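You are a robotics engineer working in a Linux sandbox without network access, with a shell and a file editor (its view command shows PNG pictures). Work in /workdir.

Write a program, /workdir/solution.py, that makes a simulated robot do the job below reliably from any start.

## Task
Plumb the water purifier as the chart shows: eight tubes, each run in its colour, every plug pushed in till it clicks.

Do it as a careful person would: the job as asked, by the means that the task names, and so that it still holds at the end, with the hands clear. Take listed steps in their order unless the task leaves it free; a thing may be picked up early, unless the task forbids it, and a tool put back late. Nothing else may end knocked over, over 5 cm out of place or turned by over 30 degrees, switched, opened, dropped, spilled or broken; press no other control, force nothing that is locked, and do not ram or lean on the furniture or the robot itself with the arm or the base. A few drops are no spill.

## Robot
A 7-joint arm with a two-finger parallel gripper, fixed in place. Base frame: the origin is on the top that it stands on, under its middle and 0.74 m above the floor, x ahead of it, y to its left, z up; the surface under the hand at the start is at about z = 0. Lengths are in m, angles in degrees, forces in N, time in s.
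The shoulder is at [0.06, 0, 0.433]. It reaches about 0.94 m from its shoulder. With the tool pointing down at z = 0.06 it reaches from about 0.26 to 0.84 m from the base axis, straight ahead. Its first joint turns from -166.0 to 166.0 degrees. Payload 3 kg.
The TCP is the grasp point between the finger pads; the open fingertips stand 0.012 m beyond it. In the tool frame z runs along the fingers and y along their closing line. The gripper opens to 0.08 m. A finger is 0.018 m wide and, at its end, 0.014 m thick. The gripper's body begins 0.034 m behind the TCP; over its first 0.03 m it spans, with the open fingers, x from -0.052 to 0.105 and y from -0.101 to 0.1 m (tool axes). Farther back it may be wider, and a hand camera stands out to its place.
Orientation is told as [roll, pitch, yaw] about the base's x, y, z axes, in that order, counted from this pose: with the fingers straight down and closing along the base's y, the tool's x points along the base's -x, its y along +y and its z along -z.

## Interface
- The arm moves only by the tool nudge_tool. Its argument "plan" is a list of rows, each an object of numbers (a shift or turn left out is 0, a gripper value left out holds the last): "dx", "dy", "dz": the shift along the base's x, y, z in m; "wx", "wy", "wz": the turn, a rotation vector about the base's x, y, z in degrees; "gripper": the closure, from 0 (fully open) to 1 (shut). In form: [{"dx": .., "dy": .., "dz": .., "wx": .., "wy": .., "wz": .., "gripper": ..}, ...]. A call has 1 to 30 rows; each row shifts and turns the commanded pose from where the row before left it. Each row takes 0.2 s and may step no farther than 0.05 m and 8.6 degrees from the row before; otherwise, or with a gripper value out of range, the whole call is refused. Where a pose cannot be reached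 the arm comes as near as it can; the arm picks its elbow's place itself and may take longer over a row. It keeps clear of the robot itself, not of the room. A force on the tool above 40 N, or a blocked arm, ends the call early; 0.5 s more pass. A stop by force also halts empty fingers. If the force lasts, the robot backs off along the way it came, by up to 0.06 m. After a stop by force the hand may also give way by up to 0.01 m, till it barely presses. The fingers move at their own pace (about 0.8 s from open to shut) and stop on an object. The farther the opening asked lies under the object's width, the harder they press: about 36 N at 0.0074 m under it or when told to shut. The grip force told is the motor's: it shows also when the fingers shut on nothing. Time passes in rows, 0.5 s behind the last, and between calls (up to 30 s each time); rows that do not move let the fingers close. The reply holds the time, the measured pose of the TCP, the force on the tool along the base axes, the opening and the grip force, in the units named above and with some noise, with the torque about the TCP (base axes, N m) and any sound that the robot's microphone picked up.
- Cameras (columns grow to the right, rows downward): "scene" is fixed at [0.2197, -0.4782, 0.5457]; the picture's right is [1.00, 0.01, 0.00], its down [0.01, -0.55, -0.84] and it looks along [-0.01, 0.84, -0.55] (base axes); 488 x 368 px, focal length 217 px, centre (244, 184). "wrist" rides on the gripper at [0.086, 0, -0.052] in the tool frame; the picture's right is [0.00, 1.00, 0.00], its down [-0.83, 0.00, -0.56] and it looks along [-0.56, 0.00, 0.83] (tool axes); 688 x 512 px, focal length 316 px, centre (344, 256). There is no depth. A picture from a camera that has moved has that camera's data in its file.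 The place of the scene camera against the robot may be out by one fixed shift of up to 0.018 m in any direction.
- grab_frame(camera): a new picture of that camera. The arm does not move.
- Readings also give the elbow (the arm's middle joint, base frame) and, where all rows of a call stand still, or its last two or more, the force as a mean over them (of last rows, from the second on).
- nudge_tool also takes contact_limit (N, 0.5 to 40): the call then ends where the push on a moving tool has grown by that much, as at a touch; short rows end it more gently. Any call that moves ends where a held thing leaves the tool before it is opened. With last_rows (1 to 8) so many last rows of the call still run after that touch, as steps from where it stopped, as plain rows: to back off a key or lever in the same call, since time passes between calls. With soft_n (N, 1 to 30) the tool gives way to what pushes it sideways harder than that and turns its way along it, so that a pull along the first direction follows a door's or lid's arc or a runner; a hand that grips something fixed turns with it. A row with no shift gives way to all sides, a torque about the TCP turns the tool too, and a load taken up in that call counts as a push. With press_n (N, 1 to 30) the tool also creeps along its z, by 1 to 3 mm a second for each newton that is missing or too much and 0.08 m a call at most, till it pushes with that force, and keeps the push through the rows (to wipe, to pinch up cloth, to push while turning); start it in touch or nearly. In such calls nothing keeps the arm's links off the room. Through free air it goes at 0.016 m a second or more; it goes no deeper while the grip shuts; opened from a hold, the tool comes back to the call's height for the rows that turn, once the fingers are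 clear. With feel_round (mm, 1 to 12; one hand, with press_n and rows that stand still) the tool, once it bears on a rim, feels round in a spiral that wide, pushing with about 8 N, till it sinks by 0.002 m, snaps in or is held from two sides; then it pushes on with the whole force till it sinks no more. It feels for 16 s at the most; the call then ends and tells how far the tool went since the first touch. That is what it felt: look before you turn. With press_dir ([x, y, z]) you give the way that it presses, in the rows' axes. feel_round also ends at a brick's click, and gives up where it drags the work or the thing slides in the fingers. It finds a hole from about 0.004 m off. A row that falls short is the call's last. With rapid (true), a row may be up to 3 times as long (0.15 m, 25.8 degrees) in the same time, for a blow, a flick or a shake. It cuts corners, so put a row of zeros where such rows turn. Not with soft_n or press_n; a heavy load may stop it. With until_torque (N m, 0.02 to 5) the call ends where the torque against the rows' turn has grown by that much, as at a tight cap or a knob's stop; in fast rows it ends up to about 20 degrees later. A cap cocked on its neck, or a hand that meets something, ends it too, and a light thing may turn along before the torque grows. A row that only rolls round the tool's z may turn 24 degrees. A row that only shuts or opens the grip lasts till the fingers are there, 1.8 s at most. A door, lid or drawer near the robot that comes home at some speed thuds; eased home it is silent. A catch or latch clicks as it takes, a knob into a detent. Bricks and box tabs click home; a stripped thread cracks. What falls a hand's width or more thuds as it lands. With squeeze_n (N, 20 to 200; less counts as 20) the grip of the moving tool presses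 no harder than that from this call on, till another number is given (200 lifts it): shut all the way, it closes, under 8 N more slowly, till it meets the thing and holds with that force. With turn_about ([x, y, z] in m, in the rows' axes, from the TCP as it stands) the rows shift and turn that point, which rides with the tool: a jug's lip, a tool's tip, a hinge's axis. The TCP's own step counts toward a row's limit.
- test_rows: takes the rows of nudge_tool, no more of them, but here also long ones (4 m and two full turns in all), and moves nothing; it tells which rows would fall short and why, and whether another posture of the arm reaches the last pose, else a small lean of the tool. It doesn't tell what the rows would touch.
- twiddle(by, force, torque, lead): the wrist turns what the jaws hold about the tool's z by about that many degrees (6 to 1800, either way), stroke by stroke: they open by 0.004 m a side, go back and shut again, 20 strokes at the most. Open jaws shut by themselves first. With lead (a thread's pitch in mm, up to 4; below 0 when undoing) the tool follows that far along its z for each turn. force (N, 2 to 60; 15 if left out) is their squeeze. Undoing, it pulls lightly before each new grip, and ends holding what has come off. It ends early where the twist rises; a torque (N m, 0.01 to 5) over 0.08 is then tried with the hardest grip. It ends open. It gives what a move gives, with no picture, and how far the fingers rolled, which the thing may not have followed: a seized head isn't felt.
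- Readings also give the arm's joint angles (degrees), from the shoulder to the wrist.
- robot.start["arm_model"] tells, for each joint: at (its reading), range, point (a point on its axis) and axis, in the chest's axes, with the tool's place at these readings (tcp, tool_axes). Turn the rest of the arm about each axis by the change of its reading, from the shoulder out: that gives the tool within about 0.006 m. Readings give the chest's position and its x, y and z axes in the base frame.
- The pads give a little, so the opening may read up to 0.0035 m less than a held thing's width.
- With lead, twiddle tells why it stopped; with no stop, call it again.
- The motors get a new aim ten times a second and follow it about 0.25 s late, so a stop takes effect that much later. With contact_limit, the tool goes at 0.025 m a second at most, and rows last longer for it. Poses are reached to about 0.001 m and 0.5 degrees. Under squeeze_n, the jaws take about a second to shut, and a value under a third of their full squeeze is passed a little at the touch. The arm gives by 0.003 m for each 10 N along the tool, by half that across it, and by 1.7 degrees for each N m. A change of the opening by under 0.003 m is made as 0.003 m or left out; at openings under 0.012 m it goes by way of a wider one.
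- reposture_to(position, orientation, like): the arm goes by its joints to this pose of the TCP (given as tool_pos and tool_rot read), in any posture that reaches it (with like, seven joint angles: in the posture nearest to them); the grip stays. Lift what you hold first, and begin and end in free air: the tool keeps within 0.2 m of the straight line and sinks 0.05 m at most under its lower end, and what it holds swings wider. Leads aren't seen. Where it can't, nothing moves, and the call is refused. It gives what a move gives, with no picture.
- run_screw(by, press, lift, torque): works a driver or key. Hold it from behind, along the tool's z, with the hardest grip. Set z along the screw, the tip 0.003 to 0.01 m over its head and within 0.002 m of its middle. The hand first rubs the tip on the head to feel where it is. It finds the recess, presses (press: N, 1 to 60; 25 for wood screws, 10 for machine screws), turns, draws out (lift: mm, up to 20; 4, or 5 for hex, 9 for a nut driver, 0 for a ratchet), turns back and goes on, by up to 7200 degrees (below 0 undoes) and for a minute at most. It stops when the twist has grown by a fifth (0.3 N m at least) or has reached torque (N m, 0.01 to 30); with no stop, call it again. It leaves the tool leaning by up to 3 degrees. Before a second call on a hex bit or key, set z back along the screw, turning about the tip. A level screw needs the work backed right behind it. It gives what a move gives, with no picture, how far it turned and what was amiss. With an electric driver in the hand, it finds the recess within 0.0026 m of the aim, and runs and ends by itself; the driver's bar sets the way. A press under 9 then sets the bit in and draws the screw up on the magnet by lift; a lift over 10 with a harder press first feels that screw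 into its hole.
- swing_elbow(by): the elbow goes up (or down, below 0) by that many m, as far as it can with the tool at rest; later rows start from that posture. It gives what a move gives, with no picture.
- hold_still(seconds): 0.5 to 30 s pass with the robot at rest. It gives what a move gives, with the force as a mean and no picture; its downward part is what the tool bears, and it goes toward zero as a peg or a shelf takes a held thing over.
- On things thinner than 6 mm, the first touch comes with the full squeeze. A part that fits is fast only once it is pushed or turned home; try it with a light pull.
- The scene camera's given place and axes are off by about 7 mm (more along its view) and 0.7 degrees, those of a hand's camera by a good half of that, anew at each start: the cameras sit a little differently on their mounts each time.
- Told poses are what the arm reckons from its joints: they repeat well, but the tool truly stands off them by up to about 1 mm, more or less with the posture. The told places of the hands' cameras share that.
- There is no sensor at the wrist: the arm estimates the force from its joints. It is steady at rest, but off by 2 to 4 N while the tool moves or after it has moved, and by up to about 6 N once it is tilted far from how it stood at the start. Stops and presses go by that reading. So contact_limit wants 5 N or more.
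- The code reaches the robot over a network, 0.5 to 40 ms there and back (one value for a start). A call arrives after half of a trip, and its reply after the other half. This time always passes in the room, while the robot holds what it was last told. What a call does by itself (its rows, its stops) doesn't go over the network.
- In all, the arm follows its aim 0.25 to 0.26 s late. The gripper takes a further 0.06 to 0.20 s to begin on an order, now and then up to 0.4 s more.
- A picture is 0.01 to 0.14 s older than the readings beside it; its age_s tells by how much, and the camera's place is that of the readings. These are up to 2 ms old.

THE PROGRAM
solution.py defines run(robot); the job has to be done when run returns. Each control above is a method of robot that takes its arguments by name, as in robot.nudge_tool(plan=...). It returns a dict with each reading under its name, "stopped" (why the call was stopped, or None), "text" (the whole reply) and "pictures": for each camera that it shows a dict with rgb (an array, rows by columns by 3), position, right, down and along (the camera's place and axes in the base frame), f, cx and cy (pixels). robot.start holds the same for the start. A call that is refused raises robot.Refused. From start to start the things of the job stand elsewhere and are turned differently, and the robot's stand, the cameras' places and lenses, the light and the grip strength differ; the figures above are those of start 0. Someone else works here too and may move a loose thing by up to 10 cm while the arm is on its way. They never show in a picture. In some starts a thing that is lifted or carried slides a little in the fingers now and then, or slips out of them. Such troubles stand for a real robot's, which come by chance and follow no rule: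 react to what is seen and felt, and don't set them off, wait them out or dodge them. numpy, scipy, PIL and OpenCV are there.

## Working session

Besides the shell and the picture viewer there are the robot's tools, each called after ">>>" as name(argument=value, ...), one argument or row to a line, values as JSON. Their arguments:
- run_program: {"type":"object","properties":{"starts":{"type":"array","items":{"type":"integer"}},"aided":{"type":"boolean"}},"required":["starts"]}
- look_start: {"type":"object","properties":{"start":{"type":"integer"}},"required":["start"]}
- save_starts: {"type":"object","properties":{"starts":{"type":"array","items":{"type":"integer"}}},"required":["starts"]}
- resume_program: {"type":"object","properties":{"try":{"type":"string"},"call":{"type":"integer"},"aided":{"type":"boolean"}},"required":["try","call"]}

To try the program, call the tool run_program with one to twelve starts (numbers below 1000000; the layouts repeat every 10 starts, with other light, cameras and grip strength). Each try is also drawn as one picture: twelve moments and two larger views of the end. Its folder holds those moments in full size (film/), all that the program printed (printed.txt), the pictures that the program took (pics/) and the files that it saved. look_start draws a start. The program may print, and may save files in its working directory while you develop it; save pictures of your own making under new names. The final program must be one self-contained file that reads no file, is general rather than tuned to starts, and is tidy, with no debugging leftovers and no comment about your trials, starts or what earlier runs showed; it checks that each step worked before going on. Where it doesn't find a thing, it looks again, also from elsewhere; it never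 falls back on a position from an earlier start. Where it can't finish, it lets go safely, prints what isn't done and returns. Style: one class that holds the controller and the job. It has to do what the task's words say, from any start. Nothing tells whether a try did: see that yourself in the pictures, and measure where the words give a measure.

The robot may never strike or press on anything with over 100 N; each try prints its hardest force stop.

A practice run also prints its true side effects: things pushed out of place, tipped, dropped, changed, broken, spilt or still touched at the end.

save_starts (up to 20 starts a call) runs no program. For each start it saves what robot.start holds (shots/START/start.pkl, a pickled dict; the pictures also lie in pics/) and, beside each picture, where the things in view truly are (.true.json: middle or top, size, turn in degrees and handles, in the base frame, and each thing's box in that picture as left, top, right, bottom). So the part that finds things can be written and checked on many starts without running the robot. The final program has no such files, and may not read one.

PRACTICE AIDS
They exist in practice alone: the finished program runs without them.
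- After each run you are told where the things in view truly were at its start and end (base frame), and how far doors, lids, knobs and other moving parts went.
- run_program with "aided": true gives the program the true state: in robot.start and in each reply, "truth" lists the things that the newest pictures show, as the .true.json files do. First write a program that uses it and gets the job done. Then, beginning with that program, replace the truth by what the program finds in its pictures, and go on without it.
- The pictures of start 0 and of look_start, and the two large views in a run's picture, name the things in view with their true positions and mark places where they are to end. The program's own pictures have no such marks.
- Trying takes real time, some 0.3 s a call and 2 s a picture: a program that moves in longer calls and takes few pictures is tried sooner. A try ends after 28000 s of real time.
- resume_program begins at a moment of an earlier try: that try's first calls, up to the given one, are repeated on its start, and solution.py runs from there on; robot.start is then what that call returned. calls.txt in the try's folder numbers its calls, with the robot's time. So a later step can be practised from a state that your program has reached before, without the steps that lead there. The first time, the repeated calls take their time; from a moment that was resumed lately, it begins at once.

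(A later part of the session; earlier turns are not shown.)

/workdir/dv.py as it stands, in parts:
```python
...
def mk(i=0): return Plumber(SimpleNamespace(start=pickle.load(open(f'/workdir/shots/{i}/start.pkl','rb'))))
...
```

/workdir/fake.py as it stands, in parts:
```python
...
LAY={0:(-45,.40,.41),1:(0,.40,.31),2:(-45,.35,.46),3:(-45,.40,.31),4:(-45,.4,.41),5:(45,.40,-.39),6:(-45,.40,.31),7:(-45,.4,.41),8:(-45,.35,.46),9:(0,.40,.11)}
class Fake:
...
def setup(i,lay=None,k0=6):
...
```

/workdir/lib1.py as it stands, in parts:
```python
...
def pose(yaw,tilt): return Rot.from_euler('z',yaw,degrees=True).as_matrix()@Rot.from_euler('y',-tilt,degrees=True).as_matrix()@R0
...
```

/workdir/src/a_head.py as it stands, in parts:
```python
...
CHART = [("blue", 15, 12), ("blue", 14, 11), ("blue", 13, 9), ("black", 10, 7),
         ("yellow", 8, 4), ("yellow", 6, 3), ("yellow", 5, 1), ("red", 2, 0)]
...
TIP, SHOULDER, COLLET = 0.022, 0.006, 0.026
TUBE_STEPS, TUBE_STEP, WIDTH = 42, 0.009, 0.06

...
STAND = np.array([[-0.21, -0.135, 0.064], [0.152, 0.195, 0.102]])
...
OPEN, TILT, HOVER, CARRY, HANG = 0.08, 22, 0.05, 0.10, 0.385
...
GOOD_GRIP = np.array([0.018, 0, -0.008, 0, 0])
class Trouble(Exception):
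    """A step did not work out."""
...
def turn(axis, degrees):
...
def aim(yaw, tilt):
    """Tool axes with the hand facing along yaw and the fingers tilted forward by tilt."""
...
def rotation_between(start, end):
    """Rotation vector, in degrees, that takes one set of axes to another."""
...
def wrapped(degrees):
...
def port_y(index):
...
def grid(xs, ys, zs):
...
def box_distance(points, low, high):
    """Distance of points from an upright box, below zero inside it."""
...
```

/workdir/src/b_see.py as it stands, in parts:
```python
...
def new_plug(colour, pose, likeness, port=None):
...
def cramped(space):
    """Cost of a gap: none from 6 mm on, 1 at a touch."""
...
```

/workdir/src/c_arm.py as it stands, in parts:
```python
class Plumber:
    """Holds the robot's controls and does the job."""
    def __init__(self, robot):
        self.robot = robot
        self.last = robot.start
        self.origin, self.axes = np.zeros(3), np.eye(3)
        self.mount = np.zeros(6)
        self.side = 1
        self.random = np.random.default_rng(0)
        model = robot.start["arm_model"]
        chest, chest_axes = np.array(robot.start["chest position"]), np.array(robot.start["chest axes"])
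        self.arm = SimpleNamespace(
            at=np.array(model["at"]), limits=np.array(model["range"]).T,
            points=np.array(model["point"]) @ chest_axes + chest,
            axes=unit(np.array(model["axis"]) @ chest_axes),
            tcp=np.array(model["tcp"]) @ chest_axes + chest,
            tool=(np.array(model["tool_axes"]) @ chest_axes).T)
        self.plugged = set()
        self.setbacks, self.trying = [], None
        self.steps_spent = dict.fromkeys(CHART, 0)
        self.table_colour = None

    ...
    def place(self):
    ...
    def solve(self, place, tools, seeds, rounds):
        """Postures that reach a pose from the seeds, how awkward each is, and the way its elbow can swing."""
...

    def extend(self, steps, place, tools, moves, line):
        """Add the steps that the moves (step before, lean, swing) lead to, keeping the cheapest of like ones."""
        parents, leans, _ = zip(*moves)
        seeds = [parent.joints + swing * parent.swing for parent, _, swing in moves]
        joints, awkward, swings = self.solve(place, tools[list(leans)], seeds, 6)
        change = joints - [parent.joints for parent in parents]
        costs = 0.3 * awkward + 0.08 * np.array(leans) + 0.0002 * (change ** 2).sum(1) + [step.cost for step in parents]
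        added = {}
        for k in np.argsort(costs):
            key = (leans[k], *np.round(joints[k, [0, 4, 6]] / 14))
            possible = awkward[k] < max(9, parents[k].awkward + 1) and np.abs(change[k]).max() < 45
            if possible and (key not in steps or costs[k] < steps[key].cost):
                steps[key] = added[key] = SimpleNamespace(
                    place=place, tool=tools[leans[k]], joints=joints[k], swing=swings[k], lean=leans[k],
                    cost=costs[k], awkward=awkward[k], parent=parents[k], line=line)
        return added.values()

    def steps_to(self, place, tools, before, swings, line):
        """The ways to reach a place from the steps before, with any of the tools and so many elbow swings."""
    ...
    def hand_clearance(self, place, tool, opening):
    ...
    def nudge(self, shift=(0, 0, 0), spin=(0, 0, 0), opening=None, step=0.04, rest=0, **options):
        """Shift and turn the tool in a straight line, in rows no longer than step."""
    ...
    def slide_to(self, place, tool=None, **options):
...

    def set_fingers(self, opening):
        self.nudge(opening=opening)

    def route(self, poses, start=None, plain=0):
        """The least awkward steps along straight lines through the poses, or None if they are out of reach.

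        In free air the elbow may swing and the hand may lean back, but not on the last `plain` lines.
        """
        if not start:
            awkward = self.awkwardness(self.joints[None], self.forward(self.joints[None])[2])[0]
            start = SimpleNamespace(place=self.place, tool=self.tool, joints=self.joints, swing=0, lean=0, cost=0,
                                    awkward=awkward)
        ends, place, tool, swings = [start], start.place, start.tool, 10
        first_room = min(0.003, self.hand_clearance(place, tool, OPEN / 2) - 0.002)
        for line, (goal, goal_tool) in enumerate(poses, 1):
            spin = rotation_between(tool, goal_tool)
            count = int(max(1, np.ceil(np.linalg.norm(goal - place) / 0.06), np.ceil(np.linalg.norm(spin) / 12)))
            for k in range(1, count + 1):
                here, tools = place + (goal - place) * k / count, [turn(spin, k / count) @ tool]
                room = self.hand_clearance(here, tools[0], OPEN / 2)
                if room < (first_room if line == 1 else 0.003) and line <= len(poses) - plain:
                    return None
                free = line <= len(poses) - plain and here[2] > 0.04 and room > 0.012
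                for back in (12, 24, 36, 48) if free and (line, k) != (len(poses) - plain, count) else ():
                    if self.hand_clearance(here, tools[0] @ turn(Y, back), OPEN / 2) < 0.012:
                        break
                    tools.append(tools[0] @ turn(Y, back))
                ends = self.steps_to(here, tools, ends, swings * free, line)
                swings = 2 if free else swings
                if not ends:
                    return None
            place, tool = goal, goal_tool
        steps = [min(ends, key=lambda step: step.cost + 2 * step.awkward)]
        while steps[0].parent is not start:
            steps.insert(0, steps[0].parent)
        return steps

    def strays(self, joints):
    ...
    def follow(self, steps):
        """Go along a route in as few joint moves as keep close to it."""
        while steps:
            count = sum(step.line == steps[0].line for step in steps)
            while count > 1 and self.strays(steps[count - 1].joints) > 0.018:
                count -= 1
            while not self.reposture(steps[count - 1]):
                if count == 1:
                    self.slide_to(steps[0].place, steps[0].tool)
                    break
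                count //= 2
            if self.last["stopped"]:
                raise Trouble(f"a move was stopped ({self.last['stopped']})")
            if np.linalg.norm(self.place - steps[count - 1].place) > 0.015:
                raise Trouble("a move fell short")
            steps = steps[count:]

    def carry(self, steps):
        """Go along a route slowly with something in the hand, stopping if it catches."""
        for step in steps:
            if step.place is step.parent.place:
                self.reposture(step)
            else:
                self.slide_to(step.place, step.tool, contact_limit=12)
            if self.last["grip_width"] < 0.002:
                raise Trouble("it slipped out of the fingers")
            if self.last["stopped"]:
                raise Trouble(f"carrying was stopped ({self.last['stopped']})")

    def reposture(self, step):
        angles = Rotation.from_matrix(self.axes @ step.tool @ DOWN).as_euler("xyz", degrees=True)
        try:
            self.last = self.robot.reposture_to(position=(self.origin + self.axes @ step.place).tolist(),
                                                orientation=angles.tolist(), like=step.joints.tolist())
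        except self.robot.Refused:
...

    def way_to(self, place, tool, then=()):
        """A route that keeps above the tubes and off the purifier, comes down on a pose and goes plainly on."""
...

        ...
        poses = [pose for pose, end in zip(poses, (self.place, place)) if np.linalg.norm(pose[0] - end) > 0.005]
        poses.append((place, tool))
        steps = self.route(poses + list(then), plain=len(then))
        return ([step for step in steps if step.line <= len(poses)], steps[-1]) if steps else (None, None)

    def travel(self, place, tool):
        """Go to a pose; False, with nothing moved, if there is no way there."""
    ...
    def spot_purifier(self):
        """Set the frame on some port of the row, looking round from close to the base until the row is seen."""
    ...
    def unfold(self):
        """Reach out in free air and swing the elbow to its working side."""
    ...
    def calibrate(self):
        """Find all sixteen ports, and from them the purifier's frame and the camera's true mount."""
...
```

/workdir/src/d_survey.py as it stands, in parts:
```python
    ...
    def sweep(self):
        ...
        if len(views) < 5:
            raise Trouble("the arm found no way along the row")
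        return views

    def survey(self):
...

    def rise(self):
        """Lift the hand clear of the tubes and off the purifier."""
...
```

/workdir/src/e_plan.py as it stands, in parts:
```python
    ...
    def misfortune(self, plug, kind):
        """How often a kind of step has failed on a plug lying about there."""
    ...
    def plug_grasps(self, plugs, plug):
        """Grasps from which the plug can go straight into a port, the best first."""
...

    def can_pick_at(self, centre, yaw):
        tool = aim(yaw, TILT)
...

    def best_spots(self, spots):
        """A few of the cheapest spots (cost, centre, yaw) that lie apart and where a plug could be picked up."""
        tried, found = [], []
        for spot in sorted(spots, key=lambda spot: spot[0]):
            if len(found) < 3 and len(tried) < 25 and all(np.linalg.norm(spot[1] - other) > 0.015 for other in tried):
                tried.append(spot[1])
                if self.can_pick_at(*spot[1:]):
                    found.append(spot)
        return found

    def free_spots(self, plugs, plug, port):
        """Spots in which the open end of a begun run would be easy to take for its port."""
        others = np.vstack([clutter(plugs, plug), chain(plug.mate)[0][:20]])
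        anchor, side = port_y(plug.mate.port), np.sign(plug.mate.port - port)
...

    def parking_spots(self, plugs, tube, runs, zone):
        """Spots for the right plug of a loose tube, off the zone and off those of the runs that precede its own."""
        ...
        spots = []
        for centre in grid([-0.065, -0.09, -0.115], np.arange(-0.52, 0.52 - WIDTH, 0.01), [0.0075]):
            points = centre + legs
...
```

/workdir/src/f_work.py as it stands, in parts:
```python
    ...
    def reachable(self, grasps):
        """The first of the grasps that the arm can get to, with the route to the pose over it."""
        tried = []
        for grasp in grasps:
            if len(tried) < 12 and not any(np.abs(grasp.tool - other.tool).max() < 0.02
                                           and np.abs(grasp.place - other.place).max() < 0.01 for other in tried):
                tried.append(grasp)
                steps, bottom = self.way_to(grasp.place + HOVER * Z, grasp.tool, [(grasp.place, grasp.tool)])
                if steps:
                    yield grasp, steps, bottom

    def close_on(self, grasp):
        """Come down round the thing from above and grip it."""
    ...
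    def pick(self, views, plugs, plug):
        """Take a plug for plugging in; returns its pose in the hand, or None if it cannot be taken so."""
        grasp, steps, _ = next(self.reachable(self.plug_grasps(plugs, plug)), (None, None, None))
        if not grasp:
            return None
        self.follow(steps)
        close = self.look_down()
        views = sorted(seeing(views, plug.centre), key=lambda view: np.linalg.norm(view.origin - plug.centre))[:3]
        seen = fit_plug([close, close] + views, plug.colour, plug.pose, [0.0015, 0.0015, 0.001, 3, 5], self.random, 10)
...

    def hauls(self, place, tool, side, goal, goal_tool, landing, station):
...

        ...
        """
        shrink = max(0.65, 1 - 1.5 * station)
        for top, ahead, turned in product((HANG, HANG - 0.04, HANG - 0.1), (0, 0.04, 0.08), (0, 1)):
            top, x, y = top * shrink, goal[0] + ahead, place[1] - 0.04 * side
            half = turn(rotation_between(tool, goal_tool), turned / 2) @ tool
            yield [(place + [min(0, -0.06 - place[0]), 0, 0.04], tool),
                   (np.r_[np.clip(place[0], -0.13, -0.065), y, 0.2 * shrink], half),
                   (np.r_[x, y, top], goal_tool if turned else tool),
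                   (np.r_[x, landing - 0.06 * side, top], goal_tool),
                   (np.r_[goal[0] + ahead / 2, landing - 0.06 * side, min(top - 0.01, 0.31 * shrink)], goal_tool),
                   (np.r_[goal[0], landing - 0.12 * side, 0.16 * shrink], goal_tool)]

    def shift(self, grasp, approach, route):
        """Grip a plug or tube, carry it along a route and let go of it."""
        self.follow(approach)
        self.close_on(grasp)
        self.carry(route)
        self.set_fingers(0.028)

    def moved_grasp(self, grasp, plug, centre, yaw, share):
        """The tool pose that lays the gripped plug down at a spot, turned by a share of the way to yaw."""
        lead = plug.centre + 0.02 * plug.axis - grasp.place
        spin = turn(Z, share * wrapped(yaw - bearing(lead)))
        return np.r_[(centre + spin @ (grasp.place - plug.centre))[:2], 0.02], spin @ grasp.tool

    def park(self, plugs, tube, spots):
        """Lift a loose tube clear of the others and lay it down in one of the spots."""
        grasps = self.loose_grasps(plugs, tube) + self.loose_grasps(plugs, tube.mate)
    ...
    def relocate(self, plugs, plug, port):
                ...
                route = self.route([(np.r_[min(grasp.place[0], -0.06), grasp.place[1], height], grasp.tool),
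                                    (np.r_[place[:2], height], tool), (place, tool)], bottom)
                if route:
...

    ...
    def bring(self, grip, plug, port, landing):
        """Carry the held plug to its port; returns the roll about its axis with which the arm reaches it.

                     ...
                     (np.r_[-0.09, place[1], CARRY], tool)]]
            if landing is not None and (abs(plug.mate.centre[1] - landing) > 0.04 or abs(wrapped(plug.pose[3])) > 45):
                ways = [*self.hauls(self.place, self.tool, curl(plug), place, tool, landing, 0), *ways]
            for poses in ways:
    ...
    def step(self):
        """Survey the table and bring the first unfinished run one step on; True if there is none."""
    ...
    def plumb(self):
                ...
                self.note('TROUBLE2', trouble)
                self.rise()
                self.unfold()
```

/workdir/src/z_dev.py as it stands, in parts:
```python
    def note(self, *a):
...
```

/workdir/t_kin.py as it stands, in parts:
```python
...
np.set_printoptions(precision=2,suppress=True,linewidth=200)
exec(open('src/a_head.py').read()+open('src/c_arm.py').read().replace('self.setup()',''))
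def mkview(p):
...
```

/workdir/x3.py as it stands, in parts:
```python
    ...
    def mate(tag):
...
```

```bash
cd /workdir && python lg.py '029_start7[059]' 0:99 x
```

```text
##### 029_start70 steps 26 refused 0
49 blu-15 PARK blu -67,-255,8,-12° st8 g0.1 to -65,-200 0.7 0.38 1
96 blu-15 PARK blu -51,-321,8,12° st8 g0.5 to -65,-460 0.9 0.38 1
blu-15 blu=12 260 blu-11 @-66,-459,9,-1° H S20,-10,3 e no(-2.4,10.4,-10.8) OK
blu=14 394 blu-13 PARK yel -136,-155,8,-37° st8 g0.2 to -65,-520 1.2 0.38 1
448 blu-13 PARK bla -148,-134,9,78° st44 g2.6 to -90,-60 0.1 0.36 1
502 blu-13 PARK bla -96,-61,9,-9° st44 g0.7 to -90,0 0.1 0.36 1
549 blu-13 @-79,245,8,-34° H S20,-7,2 e no(-0.2,12.5,-8.7) OK
627 blu=9 @-111,-117,8,58° L S21,-7,7 e no(-6.5,9.7,-2.0) OK
bla-10 bla=7 779 yel-8 PARK red -140,114,8,-27° st53 g1.0 to -90,380 0.1 0.35 1
831 yel-8 PARK yel -59,70,8,-13° st8 g0.1 to -90,220 0.1 0.38 1
yel-8 yel=4 999 yel-6 @-124,298,8,7° H |T it slipped out of the fingers
1036 yel-6 @-123,291,8,6° H S18,-7,1 e no(-0.2,10.4,-7.6) OK
yel=3 1154 yel-5 @-65,-516,10,24° H S20,-8,3 e no(-0.6,11.9,-7.1) OK
yel=1 1287 red-2 PARK red -89,360,8,7° st44 g0.8 to -90,340 0.1 0.36 1
1334 red-2 PARK red -87,342,13,-9° st8 g1.4 to -90,340 0.1 0.38 1
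red-2 red=0 
##### 029_start75 steps 34 refused 103
blu-15 105 blu=12 MOVE -74,-265,9,37° st206 g3.6 to -150,-210 20 0.4 1 |T carrying was stopped (stopped in row 2: the force on the t
148 blu=12 c6 MOVE -89,-229,8,41° st71 g3.5 to -90,-310 0 0.1 1
191 blu=12 c1 MOVE -82,-287,8,18° st8 g0.2 to -90,-320 0 0 1
230 blu=12 c6 PARK blu -90,-312,9,5° st8 g0.1 to -115,50 0.7 0.38 1
blu=12 347 blu-11 @-77,237,8,21° H S19,-7,2 e no(-0.4,11.9,-11.0) OK
blu=14 487 blu-13 PARK bla -68,-27,8,15° st8 g0.2 to -90,-330 1.1 0.38 1
538 blu-13 PARK yel -132,-91,8,-9° st8 g0.1 to -65,250 1.3 0.38 1
593 blu-13 @-134,-23,8,-23° H S20,-7,3 e no(-2.8,11.7,-7.2) OK
blu=9 bla-10 bla=7 yel-8 916 yel=4 MOVE -79,157,8,43° st53 g0.9 to -90,106 20 0.1 1
yel=4 1008 yel-6 c1 PARK red -115,158,9,-9° st44 g0.7 to -90,-330 1.5 0.36 1
1067 yel-3 c1 PARK yel -85,355,8,14° st8 g0.2 to -65,350 0.9 0.38 1 |T carrying was stopped (stopped in row 1: the force on the t
yel-6 yel=3 1220 yel-5 PARK yel -64,359,9,7° st44 g1.4 to -65,310 0.5 0.36 1
1268 yel-5 @-64,308,10,-1° H S20,-7,3 e no(-1.8,11.4,-8.6) OK
yel=1 1401 red-2 PARK red -96,-321,10,15° st98 g1.7 to -65,260 1.4 0.33 1 |T carrying was stopped (stopped in row 1: the force on the t
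1458 red-2 PARK red -98,201,35,-63° st44 g0.9 to -65,320 1.3 0.36 1
1523 red-2 l0.72 @-76,334,15,12° PARK red -74,335,13,15° st44 g1.3 to -65,260 1.3 0.36 1
1581 red-2 PARK red -67,247,9,-12° st8 g1.5 to -90,-330 1.5 0.38 1
1645 red-2 PARK red -110,-292,10,-6° st152 g2.4 to -90,-330 1.4 0.3 1
1697 red-2 PARK red -181,-214,19,93° st134 g2.1 to -65,260 1.3 0.31 0.5 |T carrying was stopped (stopped in row 2: the force on the t
1756 red-2 PARK red -69,256,8,54° st8 g2.7 to -65,260 1.4 0.38 1
red-2 1885 red=0 l0.74 MOVE -20,302,10,-38° st71 g1.2 to -90,314 40 9.1 1
1931 red=0 @-26,372,8,1° |T no way was found to move the plug

##### 029_start79 steps 34 refused 4
48 blu-15 PARK blu -83,-231,9,31° st8 g0.2 to -90,-370 0.1 0.38 1
97 blu-15 @-106,-426,9,-4° H S19,-8,1 e no(-0.5,11.5,-8.1) OK
blu=12 209 blu-14 PARK yel -45,-129,9,-9° st8 g0.6 to -90,-370 0.4 0.38 1
264 blu-14 PARK blu -146,-291,9,-11° st53 g2.0 to -65,-110 0.8 0.35 1
blu-14 379 blu=11 @-93,-240,13,83° g1.45/-30/10 L S16,-10,5 |T the plug does not sit well in the hand
427 blu=11 MOVE -51,-223,10,53° st53 g1.6 to -60,-152 20 0.4 1
463 blu=11 @-70,-135,8,40° L S18,-8,1 e no(-0.1,11.5,-7.1) OK
blu-13 blu=9 644 bla-10 PARK yel -61,71,9,-2° st8 g0.4 to -90,290 0.3 0.38 1
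692 bla-10 PARK bla -45,-34,9,10° st62 g1.3 to -65,-30 0.7 0.35 1
738 bla-10 PARK bla -72,-17,9,3° st44 g0.7 to -65,30 0.7 0.36 1
783 bla-10 PARK bla -67,26,11,4° st107 g1.7 to -65,40 0.7 0.32 0.5
830 bla-10 PARK bla -90,37,9,-14° st8 g2.5 to -65,-30 0.7 0.38 1
bla-10 947 bla=7 MOVE -22,-74,8,-13° st71 g1.5 to -75,10 20 0.1 1
984 bla=7 MOVE -22,-71,8,-12° st71 g1.4 to -75,10 20 0.1 1
1022 bla=7 @-68,24,8,36° L S19,-8,3 e no(-1.7,12.3,-8.5) OK
1079 yel-8 PARK red -62,111,8,-13° st8 g0.2 to -90,340 0.7 0.38 1
yel-8 yel=4 1249 yel-3 c0 l0.69 @-90,-370,8,-8° H S20,-8,1 e OK
yel=6 1372 yel-5 PARK red -91,342,8,3° st44 g0.7 to -65,450 0.6 0.36 1
1421 yel-5 PARK red -71,450,25,-1° st8 g0.6 to -65,510 0.4 0.38 1 |T the fingers closed to 0.0 m
1451 yel-5 PARK red -64,458,8,-0° st44 g0.7 to -65,510 0.5 0.36 1
yel-5 yel=1 1616 red-2 PARK red -73,473,10,-34° st125 g1.9 to -90,400 0.1 0.31 1
1668 red-2 c3 @-98,391,29,-1° |T the plug is not where it was
1691 red-2 PARK red -93,409,12,-15° st62 g1.1 to -90,400 0.1 0.35 1
red-2 
```

```bash
cd /workdir && cat > t15.py <<'E'
from dv import *
from fake import LAY
rng=np.random.default_rng(0)
for i in (1,5,2):
    P=mk(i); y,d,c=LAY[i]; P.axes=turn(Z,y); P.origin=P.axes@[d,c,0]; P.side=-1 if y>20 else 1
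    seeds=np.array([60,45,-55,160,100,45,-50.])*[P.side,1,P.side,1,P.side,1,1]+rng.normal(size=(60,7))*[30,20,20,3,40,20,60]
    seeds[:,0]+=y*1.0
    print('layout',i)
    for yaw in (0,30,-30):
      for x in (-.05,-.08,-.11,-.14):
        row=[]
        for dy in (-.15,-.1,-.05,0,.05,.1,.15):
            a=[]
            for z in (0,.05):
                pl=np.array([x,-c+dy,.0075])-turn(Z,yaw)@GOOD_GRIP[:3]+z*Z
                q,aw,_=P.solve(pl,aim(yaw,22),seeds,30); a.append(min(aw.min(),99))
            row.append('%4.1f/%4.1f'%tuple(a))
        print(yaw,x,*row)
E
python t15.py
```

```text
layout 1
0 -0.05  0.0/ 0.0  0.2/ 0.2  1.0/ 0.6  2.7/ 0.8  1.2/ 0.5  0.5/ 0.1  0.2/ 0.1
0 -0.08  0.0/ 0.3  0.5/ 0.8  5.5/ 2.1 99.0/ 3.3  7.3/ 2.0  2.0/ 1.0  1.1/ 0.8
0 -0.11  0.1/ 0.8  1.1/ 2.0 99.0/ 5.9 99.0/99.0 99.0/10.1 10.3/ 5.6  4.1/ 2.9
0 -0.14  0.3/ 2.0  1.8/ 4.5 99.0/18.2 99.0/99.0 99.0/37.0 19.6/19.4 12.7/10.0
30 -0.05  0.0/ 0.0  0.0/ 0.1  0.0/ 0.4  0.1/ 0.5  0.3/ 0.4  0.6/ 0.2  0.4/ 0.1
30 -0.08  0.0/ 0.1  0.0/ 0.5  0.1/ 1.0  0.3/ 1.2  1.1/ 1.5  3.0/ 1.3  1.6/ 0.6
30 -0.11  0.0/ 0.4  0.1/ 1.1  0.5/ 1.6  1.1/ 2.7  6.7/ 3.9 99.0/ 4.4 11.2/ 2.9
30 -0.14  0.0/ 0.8  0.4/ 2.4  1.1/ 5.1  2.4/ 6.0 99.0/14.5 99.0/99.0 99.0/16.4
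-30 -0.05  0.5/ 0.0  0.7/ 0.2  0.5/ 0.1  0.2/ 0.0  0.0/ 0.0  0.0/ 0.0  0.0/ 0.1
-30 -0.08  1.3/ 0.5  3.3/ 1.2  1.3/ 1.1  0.4/ 0.4  0.1/ 0.0  0.0/ 0.1  0.1/ 0.2
-30 -0.11  7.0/ 1.7 99.0/ 4.4  7.6/ 3.6  1.5/ 1.7  0.5/ 0.5  0.2/ 0.2  0.1/ 0.5
-30 -0.14 99.0/ 4.5 99.0/99.0 99.0/15.4  7.4/ 5.2  2.0/ 2.1  0.6/ 0.5  0.5/ 0.5
layout 5
0 -0.05  0.2/ 0.0  0.6/ 0.1  1.0/ 0.3  0.7/ 0.3  0.4/ 0.4  0.4/ 0.4  0.7/ 0.5
0 -0.08  0.4/ 0.1  1.6/ 0.8  6.4/ 1.5  3.1/ 1.7  1.1/ 1.3  0.7/ 0.8  0.6/ 1.0
0 -0.11  0.7/ 0.5  7.4/ 2.6 99.0/ 6.6 99.0/ 4.5  1.7/ 1.7  0.5/ 0.7  0.5/ 0.7
0 -0.14  1.0/ 1.5 99.0/ 7.4 99.0/99.0 99.0/18.8  2.0/ 3.0  0.4/ 1.1  0.4/ 0.6
30 -0.05  0.0/ 0.0  0.0/ 0.0  0.1/ 0.0  0.2/ 0.0  0.4/ 0.0  0.3/ 0.0  0.1/ 0.0
30 -0.08  0.0/ 0.0  0.0/ 0.0  0.2/ 0.1  0.7/ 0.4  1.1/ 0.5  0.8/ 0.2  0.2/ 0.0
30 -0.11  0.0/ 0.0  0.0/ 0.0  0.4/ 0.7  1.8/ 1.8  7.4/ 2.1  3.8/ 1.1  0.6/ 0.2
30 -0.14  0.0/ 0.0  0.1/ 0.3  0.9/ 2.0  9.3/ 5.1 99.0/ 9.6 99.0/ 3.2  1.3/ 1.3
-30 -0.05  0.3/ 0.1  0.6/ 0.8  0.6/ 0.7  0.5/ 0.7  0.4/ 0.6  0.3/ 0.6  0.3/ 0.7
-30 -0.08  1.0/ 0.8  1.6/ 1.5  0.6/ 0.8  0.4/ 0.6  0.3/ 0.5  0.2/ 0.4  0.2/ 0.4
-30 -0.11  7.5/ 2.4  5.7/ 3.0  0.8/ 1.8  0.3/ 1.3  0.2/ 0.8  0.1/ 0.3  0.1/ 0.2
-30 -0.14 99.0/ 8.2 99.0/ 9.3  1.8/ 3.7  0.7/ 2.0  0.3/ 1.4  0.0/ 0.7  0.0/ 0.1
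layout 2
0 -0.05  0.0/ 0.1  0.1/ 0.4  0.7/ 1.1  8.7/ 2.5 99.0/ 3.7  4.7/ 1.8  0.6/ 0.3
0 -0.08  0.0/ 0.3  0.2/ 1.0  1.5/ 2.4 99.0/ 9.0 99.0/99.0 99.0/ 5.1  1.0/ 1.1
0 -0.11  0.0/ 0.7  0.5/ 2.1  2.4/ 4.5 99.0/99.0 99.0/99.0 99.0/14.3  1.2/ 2.2
0 -0.14  0.1/ 1.2  0.8/ 3.5  3.1/10.1 99.0/99.0 99.0/99.0 99.0/26.7  1.8/ 3.0
30 -0.05  0.0/ 0.0  0.0/ 0.1  0.0/ 0.7  0.2/ 1.0  0.5/ 1.3  1.4/ 1.7  3.8/ 1.3
30 -0.08  0.0/ 0.0  0.0/ 0.5  0.2/ 1.3  0.6/ 2.1  1.5/ 3.0 10.3/ 4.5 99.0/ 4.7
30 -0.11  0.0/ 0.1  0.1/ 1.0  0.6/ 2.4  1.1/ 4.0  2.8/ 6.3 99.0/19.2 99.0/99.0
30 -0.14  0.0/ 0.4  0.2/ 1.7  1.0/ 3.9  2.1/ 9.4  4.8/15.6 99.0/99.0 99.0/99.0
-30 -0.05  0.4/ 0.1  2.0/ 0.7  3.9/ 1.4  1.2/ 1.2  0.3/ 0.4  0.0/ 0.0  0.0/ 0.0
-30 -0.08  0.8/ 0.5 10.4/ 2.2 99.0/ 5.4  6.0/ 3.5  0.7/ 1.5  0.0/ 0.2  0.0/ 0.0
-30 -0.11  1.4/ 1.2 99.0/ 7.0 99.0/99.0 99.0/13.0  1.8/ 3.2  0.1/ 0.8  0.0/ 0.1
-30 -0.14  1.7/ 2.2 99.0/16.1 99.0/99.0 99.0/99.0 10.1/ 5.7  0.3/ 1.5  0.0/ 0.2
```

```bash
cd /workdir && python lg.py '029_start72' 0:22 x; python mo.py - 029_start72 40 250 500 800
```

```text
##### 029_start72 steps 33 refused 2
39 blu-15 PARK blu -76,-194,8,26° st44 g0.8 to -65,-160 1.6 0.36 1
88 blu-15 PARK blu -220,-277,8,-134° st125 g2.6 to -65,-350 1.3 0.31 0.5
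163 blu-15 PARK blu -54,-347,8,-62° st98 g2.4 to -65,-280 1.2 0.33 1
208 blu-15 PARK blu -75,-244,8,23° st8 g3.8 to -65,-340 1.3 0.38 1 |T something was under the hand
236 blu-15 PARK blu -82,-205,8,23° st44 g4.0 to -65,-290 1.3 0.36 1 |T something was under the hand
266 blu-15 PARK blu -83,-206,8,24° st44 g4.1 to -65,-290 1.3 0.36 1 |T something was under the hand
blu-12 blu=15 419 blu-14 PARK yel -140,-108,9,-18° st8 g0.2 to -115,-50 1.9 0.38 1
472 blu-11 PARK blu -94,-184,9,45° st8 g0.6 to -65,-260 0.7 0.38 1
blu-11 570 blu=14 MOVE -24,-94,13,49° st44 g1.9 to -90,-298 -20 0.1 1
blu=14 667 blu-13 PARK yel -162,255,8,0° st98 g1.7 to -90,340 1.9 0.33 1
715 blu-13 PARK yel -90,303,8,4° st44 g1.7 to -115,70 2.2 0.36 1
766 blu-13 PARK yel -146,82,9,30° st143 g2.3 to -65,140 2.3 0.3 1
812 blu-13 PARK yel -141,-130,8,-23° st8 g0.2 to -90,290 2.4 0.38 1
870 blu-13 PARK yel -99,294,9,31° st8 g0.2 to -90,300 2.3 0.38 1
919 blu-13 PARK yel -96,303,8,26° st8 g0.2 to -90,310 2.2 0.38 1
969 blu-13 PARK yel -96,316,8,28° st8 g0.2 to -65,290 2.2 0.38 1
1020 blu-13 PARK yel -74,297,9,28° st8 g0.2 to -65,290 2.1 0.38 1
1069 blu-13 @-94,241,8,-51° g0.66/0/22 H S19,-8,3 x x x e no(-2.6,11.9,-12.4) OK
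```

View /workdir/v/a.png

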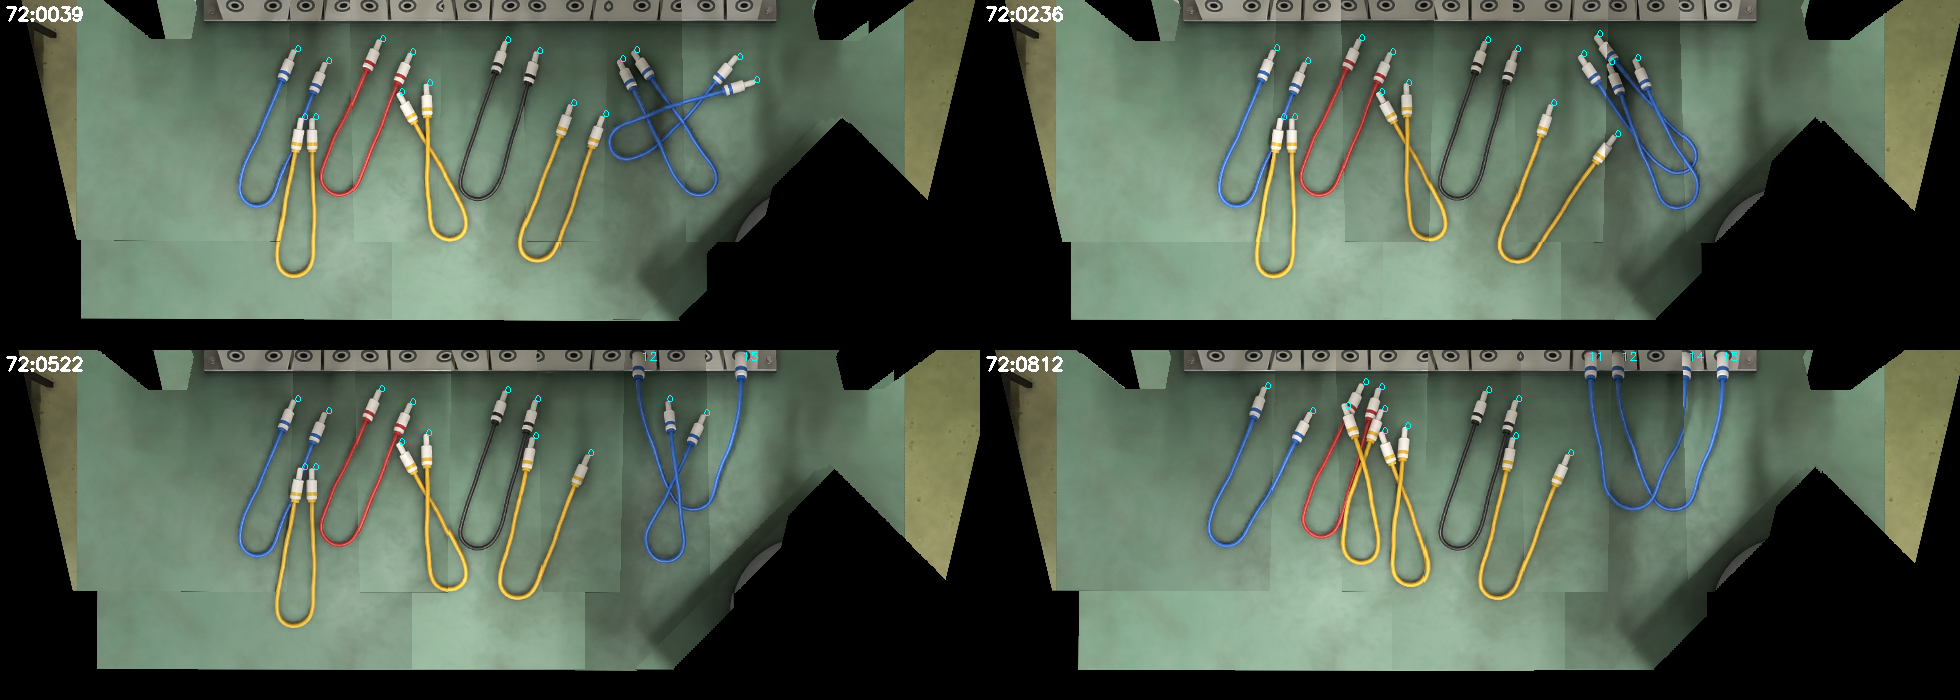

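```bash
cd /workdir && mkdir -p old/r29 && cp src/*.py old/r29/ && python - <<'E'
import re
def sub(f,a,b,n=1):
    s=open('src/'+f).read(); assert s.count(a)>=1,(f,a); open('src/'+f,'w').write(s.replace(a,b,n))
sub('a_head.py','TUBE_STEPS, TUBE_STEP, WIDTH = 42, 0.009, 0.06','TUBE_STEPS, TUBE_STEP, WIDTH = 42, 0.009, 0.075')
sub('c_arm.py','''        self.plugged = set()
''','''        self.trail = []
        self.plugged = set()
''')
sub('c_arm.py','''    def extend(self,''','''    def strain(self, place, tool):
        """The awkwardness of the easiest posture that is found for a pose."""
        seeds = self.joints + np.random.default_rng(0).normal(size=(16, 7)) * [25, 20, 20, 10, 40, 20, 70]
        return self.solve(place, tool, seeds, 25)[1].min()

    def extend(self,''')
sub('c_arm.py','''    def set_fingers(self, opening):
        self.nudge(opening=opening)
''','''    def set_fingers(self, opening):
        if self.nudge(opening=opening):
            self.nudge(0.0005 * Z, opening=opening)
''')
sub('c_arm.py','''        first_room = min(0.003, self.hand_clearance(place, tool, OPEN / 2) - 0.002)
''','''        first_room = self.hand_clearance(place, tool, OPEN / 2)
        if place[2] > 0.04 and first_room > 0.012 and plain < len(poses):
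            ends, swings = self.steps_to(place, [tool], ends, swings, 1) or ends, 2
''')
sub('c_arm.py','''if room < (first_room if line == 1 else 0.003) and''','''if room < min(0.003, first_room - 0.002 if line == 1 else 1) and''')
sub('c_arm.py','''            steps.insert(0, steps[0].parent)
        return steps
''','''            steps.insert(0, steps[0].parent)
        return steps[1:] if steps[0].place is start.place else steps
''')
sub('c_arm.py','''                raise Trouble("a move fell short")
            steps = steps[count:]
''','''                raise Trouble("a move fell short")
            self.mark_trail()
            steps = steps[count:]
''')
sub('c_arm.py','''                self.slide_to(step.place, step.tool, contact_limit=12)
''','''                self.slide_to(step.place, step.tool, contact_limit=12)
            self.mark_trail()
''')
sub('c_arm.py','''    def reposture(self, step):''','''    def mark_trail(self):
        """Remember the present pose and posture as a way back, if the hand is above the tubes."""
        if self.place[2] > 0.095:
            self.trail.append(SimpleNamespace(place=self.place, tool=self.tool, joints=self.joints, line=1))

    def reposture(self, step):''')
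sub('c_arm.py','''        poses.append((place, tool))
''','''        if np.linalg.norm(place - self.place) < 0.02 and np.linalg.norm(rotation_between(self.tool, tool)) < 35:
            poses = []
        poses.append((place, tool))
''')
sub('d_survey.py','''        self.rise()
        views = []''','''        self.withdraw()
        views = []''')
sub('d_survey.py','''            raise Trouble("the arm found no way along the row")
''','''            raise Trouble("the arm found no way along the row")
        self.trail = self.trail[-1:]
''')
s=open('src/d_survey.py').read(); i=s.index('    def rise(self)')
open('src/d_survey.py','w').write(s[:i]+'''    def withdraw(self):
        """Lift the hand clear of the tubes, and go back the way that it came if no other way is open."""
        back = np.clip(self.place[0] + 0.06, 0, 0.04)
        if self.place[2] < (0.08 if back else 0.045):
            self.nudge((-back, 0, 0.04), step=0.02)
        trail = self.trail[:]
        while len(trail) > 1 and not self.way_to(trail[0].place, trail[0].tool)[0]:
            self.note('retrace')
            self.follow([trail.pop()])
''')
sub('f_work.py','''                self.rise()
                self.unfold()
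''','')
sub('f_work.py','''        tried = []
        for grasp in grasps:
            if len(tried) < 12 and not any(np.abs(grasp.tool - other.tool).max() < 0.02
                                           and np.abs(grasp.place - other.place).max() < 0.01 for other in tried):
                tried.append(grasp)
                steps, bottom = self.way_to(grasp.place + HOVER * Z, grasp.tool, [(grasp.place, grasp.tool)])
                if steps:
                    yield grasp, steps, bottom
''','''        tried, routes = [], 0
        for grasp in grasps:
            if routes == 10 or len(tried) == 80:
                return
            if not any(np.abs(grasp.tool - other.tool).max() < 0.02
                       and np.abs(grasp.place - other.place).max() < 0.01 for other in tried):
                tried.append(grasp)
                if self.strain(grasp.place, grasp.tool) < 8:
                    routes += 1
                    steps, bottom = self.way_to(grasp.place + HOVER * Z, grasp.tool, [(grasp.place, grasp.tool)])
                    if steps:
                        yield grasp, steps, bottom
''')
s=open('src/f_work.py').read(); i=s.index('        shrink = max(0.65'); j=s.index('    def moved_grasp')
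open('src/f_work.py','w').write(s[:i]+'''        shrink = max(0.65, 1 - 1.5 * station)
        rise_y, drop_y = place[1] - 0.04 * side, landing - side * (0.06 if station < COLLET else 0.015)
        for top, ahead, turned in product((HANG, HANG - 0.04, HANG - 0.1), (0, 0.04, 0.08), (0, 1)):
            top, drop_x = top * shrink, goal[0] + ahead
            rise_x = ahead + (place[0] if place[0] < -0.2 else -0.06)
            half = turn(rotation_between(tool, goal_tool), turned / 2) @ tool
            poses = [(place + [min(0, -0.06 - place[0]), 0, 0.04], tool),
                     (np.r_[np.clip(place[0], rise_x - ahead - 0.07, -0.065), rise_y, 0.2 * shrink], half),
                     (np.r_[rise_x, rise_y, top], goal_tool if turned else tool),
                     (np.r_[drop_x, drop_y, top], goal_tool),
                     (np.r_[goal[0] + ahead / 2, drop_y, min(top - 0.01, 0.31 * shrink)], goal_tool),
                     (np.r_[goal[0], landing - 0.12 * side, 0.16 * shrink], goal_tool)]
            if abs(rise_x - drop_x) > 0.1:
                corner = np.r_[max(rise_x, drop_x), rise_y if rise_x < drop_x else drop_y, top]
                poses.insert(3, (corner, poses[2 if rise_x < drop_x else 3][1]))
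            yield poses

    def shift(self, grasp, approach, route):
        """Grip a plug or tube, carry it along a route, set it down and let go of it."""
        self.follow(approach)
        self.close_on(grasp)
        self.carry(route[:-1])
        self.slide_to(route[-1].place, route[-1].tool, contact_limit=7)
        self.set_fingers(0.028)

'''+s[j:])
sub('f_work.py','''(np.r_[place[:2], height], tool), (place, tool)], bottom)''','''(np.r_[place[:2], height], tool), (place + 0.03 * Z, tool), (place, tool)], bottom)''')
sub('f_work.py','''            if landing is not None and (abs(plug.mate.centre[1] - landing) > 0.04 or abs(wrapped(plug.pose[3])) > 45):
''','''            if landing is not None and (abs(plug.mate.centre[1] - landing) > 0.04 or plug.mate.centre[0] < -0.16
                                        or abs(wrapped(plug.pose[3])) > 45):
''')
sub('f_work.py','''        grasp, steps, _ = next(self.reachable(self.plug_grasps(plugs, plug)), (None, None, None))
        if not grasp:
            return None
        if np.linalg.norm(rotation_between(self.tool, grasp.tool)) > 25:
            self.follow(steps)
''','''        grasp, steps, _ = next(self.reachable(self.plug_grasps(plugs, plug)), (None, None, None))
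        if not grasp:
            return None
        if np.abs(steps[-1].joints - self.joints).max() > 12:
            self.follow(steps)
''')
s=open('src/e_plan.py').read(); i=s.index('    def can_pick_at'); j=s.index('    def free_spots')
s=s[:i]+'''    def best_spots(self, spots):
        """A few of the cheapest spots (cost, centre, yaw) that lie apart and where a plug is easy to reach."""
        tried, found = [], []
        for cost, centre, yaw in sorted(spots, key=lambda spot: spot[0]):
            if len(found) == 4 or len(tried) == 80:
                break
            if all(np.linalg.norm(centre - other) > 0.025 or yaw != turned for other, turned in tried):
                tried.append((centre, yaw))
                if self.strain(centre - turn(Z, yaw) @ GOOD_GRIP[:3], aim(yaw, TILT)) < 3:
                    found.append((cost, centre, yaw))
        return found

'''+s[j:]
i=s.index('        for centre in grid([-0.065, -0.09, -0.115]')
s=s[:i]+'''        for centre in grid([-0.07, -0.1, -0.27, -0.29], np.arange(-0.52, 0.52 - WIDTH, 0.01), [0.0075]):
            points = centre + legs
            gaps = cdist(points[:, :2], others[:, :2]).min(1) - 0.006
            stand = box_distance(points @ self.axes.T + self.origin, STAND[0] - Z, STAND[1])
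            cost = (6 * cramped(gaps / 3).mean() + cramped(gaps.min() / 2) + cramped(gaps[:12].min() / 5)
                    + 0.7 * abs(centre[1] - port_y(own[1])) + 5 * max(0, abs(centre[1] + WIDTH / 2) - 0.45)
                    + self.misfortune(SimpleNamespace(centre=centre), "any"))
            if centre[0] < -0.2:
                cost += 0.5 + 10 * (stand.min() < 0.06)
            else:
                cost += (4 * bool(zone and zone[0] - WIDTH - 0.01 < centre[1] < zone[1] + 0.01)
                         + any(low - WIDTH < centre[1] < high for low, high in later) + 3 * (stand < 0.02).mean())
            spots.append((cost, centre, 0))
        return self.best_spots(spots)
'''
open('src/e_plan.py','w').write(s)
E
cat mk.sh; cat t13.py | head -50
```

```text
#!/bin/bash
cd /workdir; (cat src/[a-m]_*.py src/z_dev.py; echo "STEPS = ${1:-30}") > solution.py; python3 -c "import ast;ast.parse(open('solution.py').read())" && python3 -m pyflakes solution.py 2>/dev/null | head; wc -l solution.py
# offline: kinematics of hauls
from fake import *
Plumber.note=lambda s,*a:OUT.append(a)
rng=np.random.default_rng(0)
class F2(Fake):
    def rep(s):
        r=Fake.rep(s); r['grip_width']=.013; s.J4=max(getattr(s,'J4',0),s.q[3]); return r
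import fake; fake.Fake=F2
for i in map(int,sys.argv[1:]):
    OUT=[]; F,P=setup(i,None,6); P.spot_purifier(); P.unfold(); P.calibrate(); res=[]; t=time.time()
    for y0,port in ((-.29,15),(-.41,14),(.25,13),(-.07,10),(.03,8),(.35,6),(-.48,5),(.38,2)):
        P.rise(); P.travel(np.r_[-.11,np.clip(y0,-.36,.36),.21],aim(0,-22))
        p=np.r_[rng.uniform(-.13,-.075),y0,.015]; yaw=rng.uniform(-25,25); R=aim(yaw,22)
        way,b=P.way_to(p+HOVER*Z,R,[(p,R)]); r='nopick'
        if way:
            P.follow(way); P.slide_to(p); F.J4=0; F.minclear=1; n=F.n
            pl=SimpleNamespace(pose=np.r_[p,yaw,0],mate=SimpleNamespace(centre=np.r_[0,9,0]),course=np.array([[0,0,0],[0,0,0],[-1,0,0],[0,0,0],[-1,1,0.]]))
            try: P.bring(GOOD_GRIP,pl,port,port_y(port)+.15); r=f'{OUT[-1][1]}/{OUT[-1][3]} J{F.J4:.0f} n{F.n-n} c{F.minclear*1e3:.0f}'; P.nudge(.03*X)
            except Trouble as e: r=str(e)
        res.append(f'{port}:{r}')
    print(i,' | '.join(res),round(time.time()-t))
```

```bash
cd /workdir && cat > t16.py <<'E'
# offline: park to the back strip and bring from it
from fake import *
Plumber.note=lambda s,*a:OUT.append(a)
rng=np.random.default_rng(0)
class F2(Fake):
    def rep(s):
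        r=Fake.rep(s); r['grip_width']=.013; s.J4=max(getattr(s,'J4',0),s.q[3]); return r
import fake; fake.Fake=F2
def tube(x,y,yaw=0,col='yellow'):
    a=np.linspace(0,np.pi,9)[1:-1]; leg=np.arange(18)*.009
    c=np.vstack([np.c_[-COLLET-leg,0*leg],np.c_[-COLLET-.153-.03*np.sin(a),.03-.03*np.cos(a)],np.c_[-COLLET-leg[::-1],0*leg+.06]])
    c=np.c_[c,np.full(len(c),.003)]@turn(Z,yaw).T+[x,y,0]
    A=new_plug(col,np.r_[x,y,.0075,yaw,0],1); B=new_plug(col,np.r_[turn(Z,yaw)@[0,.06,.0075]+[x,y,0],yaw,0],1)
    A.mate,B.mate,A.course,B.course=B,A,c,c[::-1]; return A,B
Plumber.close_on=lambda s,g:s.slide_to(g.place,g.tool)
for i in map(int,sys.argv[1:]):
    OUT=[]; F,P=setup(i,None,6); P.spot_purifier(); P.unfold(); P.calibrate(); print('layout',i)
    fill=[p for y in np.arange(-.55,.5,.09) for p in tube(-.07,y)]
    for y0,port in ((-.4,8),(-.28,14),(-.14,6),(.1,2),(.35,5)):
        P.withdraw(); P.travel(np.r_[-.11,np.clip(y0,-.36,.36),.21],aim(0,-22)); P.trail=P.trail[-1:]
        A,B=tube(rng.uniform(-.13,-.06),y0,rng.uniform(-25,25)); t=time.time(); n=F.n; F.minclear=1
        run=next(r for r in CHART if r[1]==port); A.colour=run[0]
        spots=P.parking_spots(fill+[A,B],A,[run],None); t1=time.time()-t
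        try: P.park([A,B],A,spots); o=OUT[-1]; r=f'park st{o[4]} to {o[8].round(2)} top{o[12]} sh{o[13]}'
        except Trouble as e: print(y0,e,[s[1][:2] for s in spots],round(time.time()-t)); continue
        r+=f' n{F.n-n} c{F.minclear*1e3:.0f} t{t1:.1f}/{time.time()-t:.0f}'
        P.withdraw(); P.travel(np.r_[-.11,0,.21],aim(0,-22)); t=time.time()
        A,B=tube(*o[8],rng.uniform(-15,15)); g,st,_=next(P.reachable(P.plug_grasps([A,B],A)),(None,)*3)
        if not g: print(y0,r,'nopick'); continue
        P.follow(st); P.slide_to(g.place); F.minclear=1; n=F.n
        try: P.bring(GOOD_GRIP,A,port,port_y(port)+.13); r+=f' | bring {OUT[-1][1]}/{OUT[-1][3]} n{F.n-n} c{F.minclear*1e3:.0f}'; P.nudge(.03*X)
        except Trouble as e: r+=str(e)
        print(y0,r,f't{time.time()-t:.0f}',flush=True)
E
(timeout 550 python t16.py 0 1 2 > v/o1.txt 2>&1 &  timeout 550 python t16.py 3 5 9 > v/o2.txt 2>&1; wait); cat v/o1.txt v/o2.txt
```

```text
layout 0
-0.4 park st0.008 to [-0.29  0.06] top0.38 sh1 n33 c13 t0.2/1 | bring 0/0.38 n27 c25 t1
-0.28 park st0.008 to [-0.29 -0.02] top0.38 sh1 n32 c27 t0.2/1 | bring 0/0.38 n30 c15 t1
-0.14 park st0.008 to [-0.29  0.07] top0.38 sh1 n31 c36 t0.2/1 | bring 0/0.38 n27 c25 t1
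0.1 park st0.008 to [-0.29  0.33] top0.38 sh1 n27 c27 t0.2/1 | bring 0/0.38 n23 c25 t1
0.35 park st0.008 to [-0.29  0.16] top0.38 sh1 n30 c11 t0.2/1 | bring 0/0.38 n29 c25 t1
layout 1
-0.4 park st0.008 to [-0.29  0.43] top0.28 sh1 n41 c20 t0.2/7 | bring 0/0.38 n34 c15 t1
-0.28 park st0.008 to [-0.29  0.43] top0.28 sh1 n39 c22 t0.2/6 | bring 0/0.38 n42 c15 t2
-0.14 park st0.008 to [-0.29  0.42] top0.38 sh1 n37 c10 t0.2/1 | bring 0/0.38 n32 c15 t1
0.1 park st0.008 to [-0.29  0.42] top0.38 sh1 n31 c23 t0.2/1 | bring 0/0.38 n27 c25 t1
0.35 park st0.008 to [-0.29  0.43] top0.28 sh1 n26 c12 t0.2/14 | bring 0/0.38 n31 c15 t1
layout 2
-0.4 park st0.008 to [-0.29  0.06] top0.38 sh1 n32 c17 t0.1/1 | bring 0/0.38 n26 c25 t1
-0.28 park st0.008 to [-0.29 -0.03] top0.38 sh1 n32 c24 t0.2/1 | bring 0/0.38 n32 c16 t1
-0.14 park st0.008 to [-0.29  0.07] top0.38 sh1 n49 c17 t0.2/1 | bring 0/0.38 n26 c25 t1
0.1 park st0.008 to [-0.29  0.25] top0.38 sh1 n28 c58 t0.1/1 | bring 0/0.38 n24 c25 t1
0.35 park st0.008 to [-0.29  0.16] top0.38 sh1 n35 c33 t0.1/1 | bring 0/0.38 n28 c25 t1
layout 3
-0.4 park st0.008 to [-0.29  0.15] top0.38 sh1 n36 c13 t0.2/1 | bring 0/0.38 n27 c25 t1
-0.28 park st0.008 to [-0.29  0.15] top0.38 sh1 n34 c11 t0.2/1 | bring 0/0.38 n33 c15 t1
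-0.14 park st0.008 to [-0.29  0.07] top0.38 sh1 n32 c21 t0.2/1 | bring 0/0.38 n29 c25 t2
0.1 park st0.008 to [-0.29  0.25] top0.38 sh1 n28 c10 t0.2/1 | bring 0/0.38 n29 c25 t1
0.35 park st0.008 to [-0.29  0.16] top0.38 sh1 n30 c12 t0.2/1 | bring 0/0.38 n28 c25 t1
layout 5
-0.4 park st0.008 to [-0.29  0.06] top0.38 sh1 n32 c64 t0.1/1 | bring 0/0.38 n25 c25 t1
-0.28 park st0.008 to [-0.29 -0.29] top0.38 sh1 n25 c59 t0.2/1 | bring 0/0.38 n24 c25 t1
-0.14 park st0.008 to [-0.29 -0.02] top0.38 sh1 n27 c66 t0.1/1 | bring 0/0.38 n28 c25 t1
0.1 park st0.008 to [-0.29  0.06] top0.38 sh1 n29 c27 t0.1/1 | bring 0/0.38 n33 c15 t1
0.35 park st0.008 to [-0.29 -0.02] top0.38 sh1 n33 c8 t0.1/1 | bring 0/0.38 n30 c25 t1
layout 9
Traceback (most recent call last):
  File "/workdir/t16.py", line 20, in <module>
    P.withdraw(); P.travel(np.r_[-.11,np.clip(y0,-.36,.36),.21],aim(0,-22)); P.trail=P.trail[-1:]
    ~~~~~~~~~~^^
  File "cls", line 458, in withdraw
  File "cls", line 229, in follow
dv.Trouble: a move fell short
```

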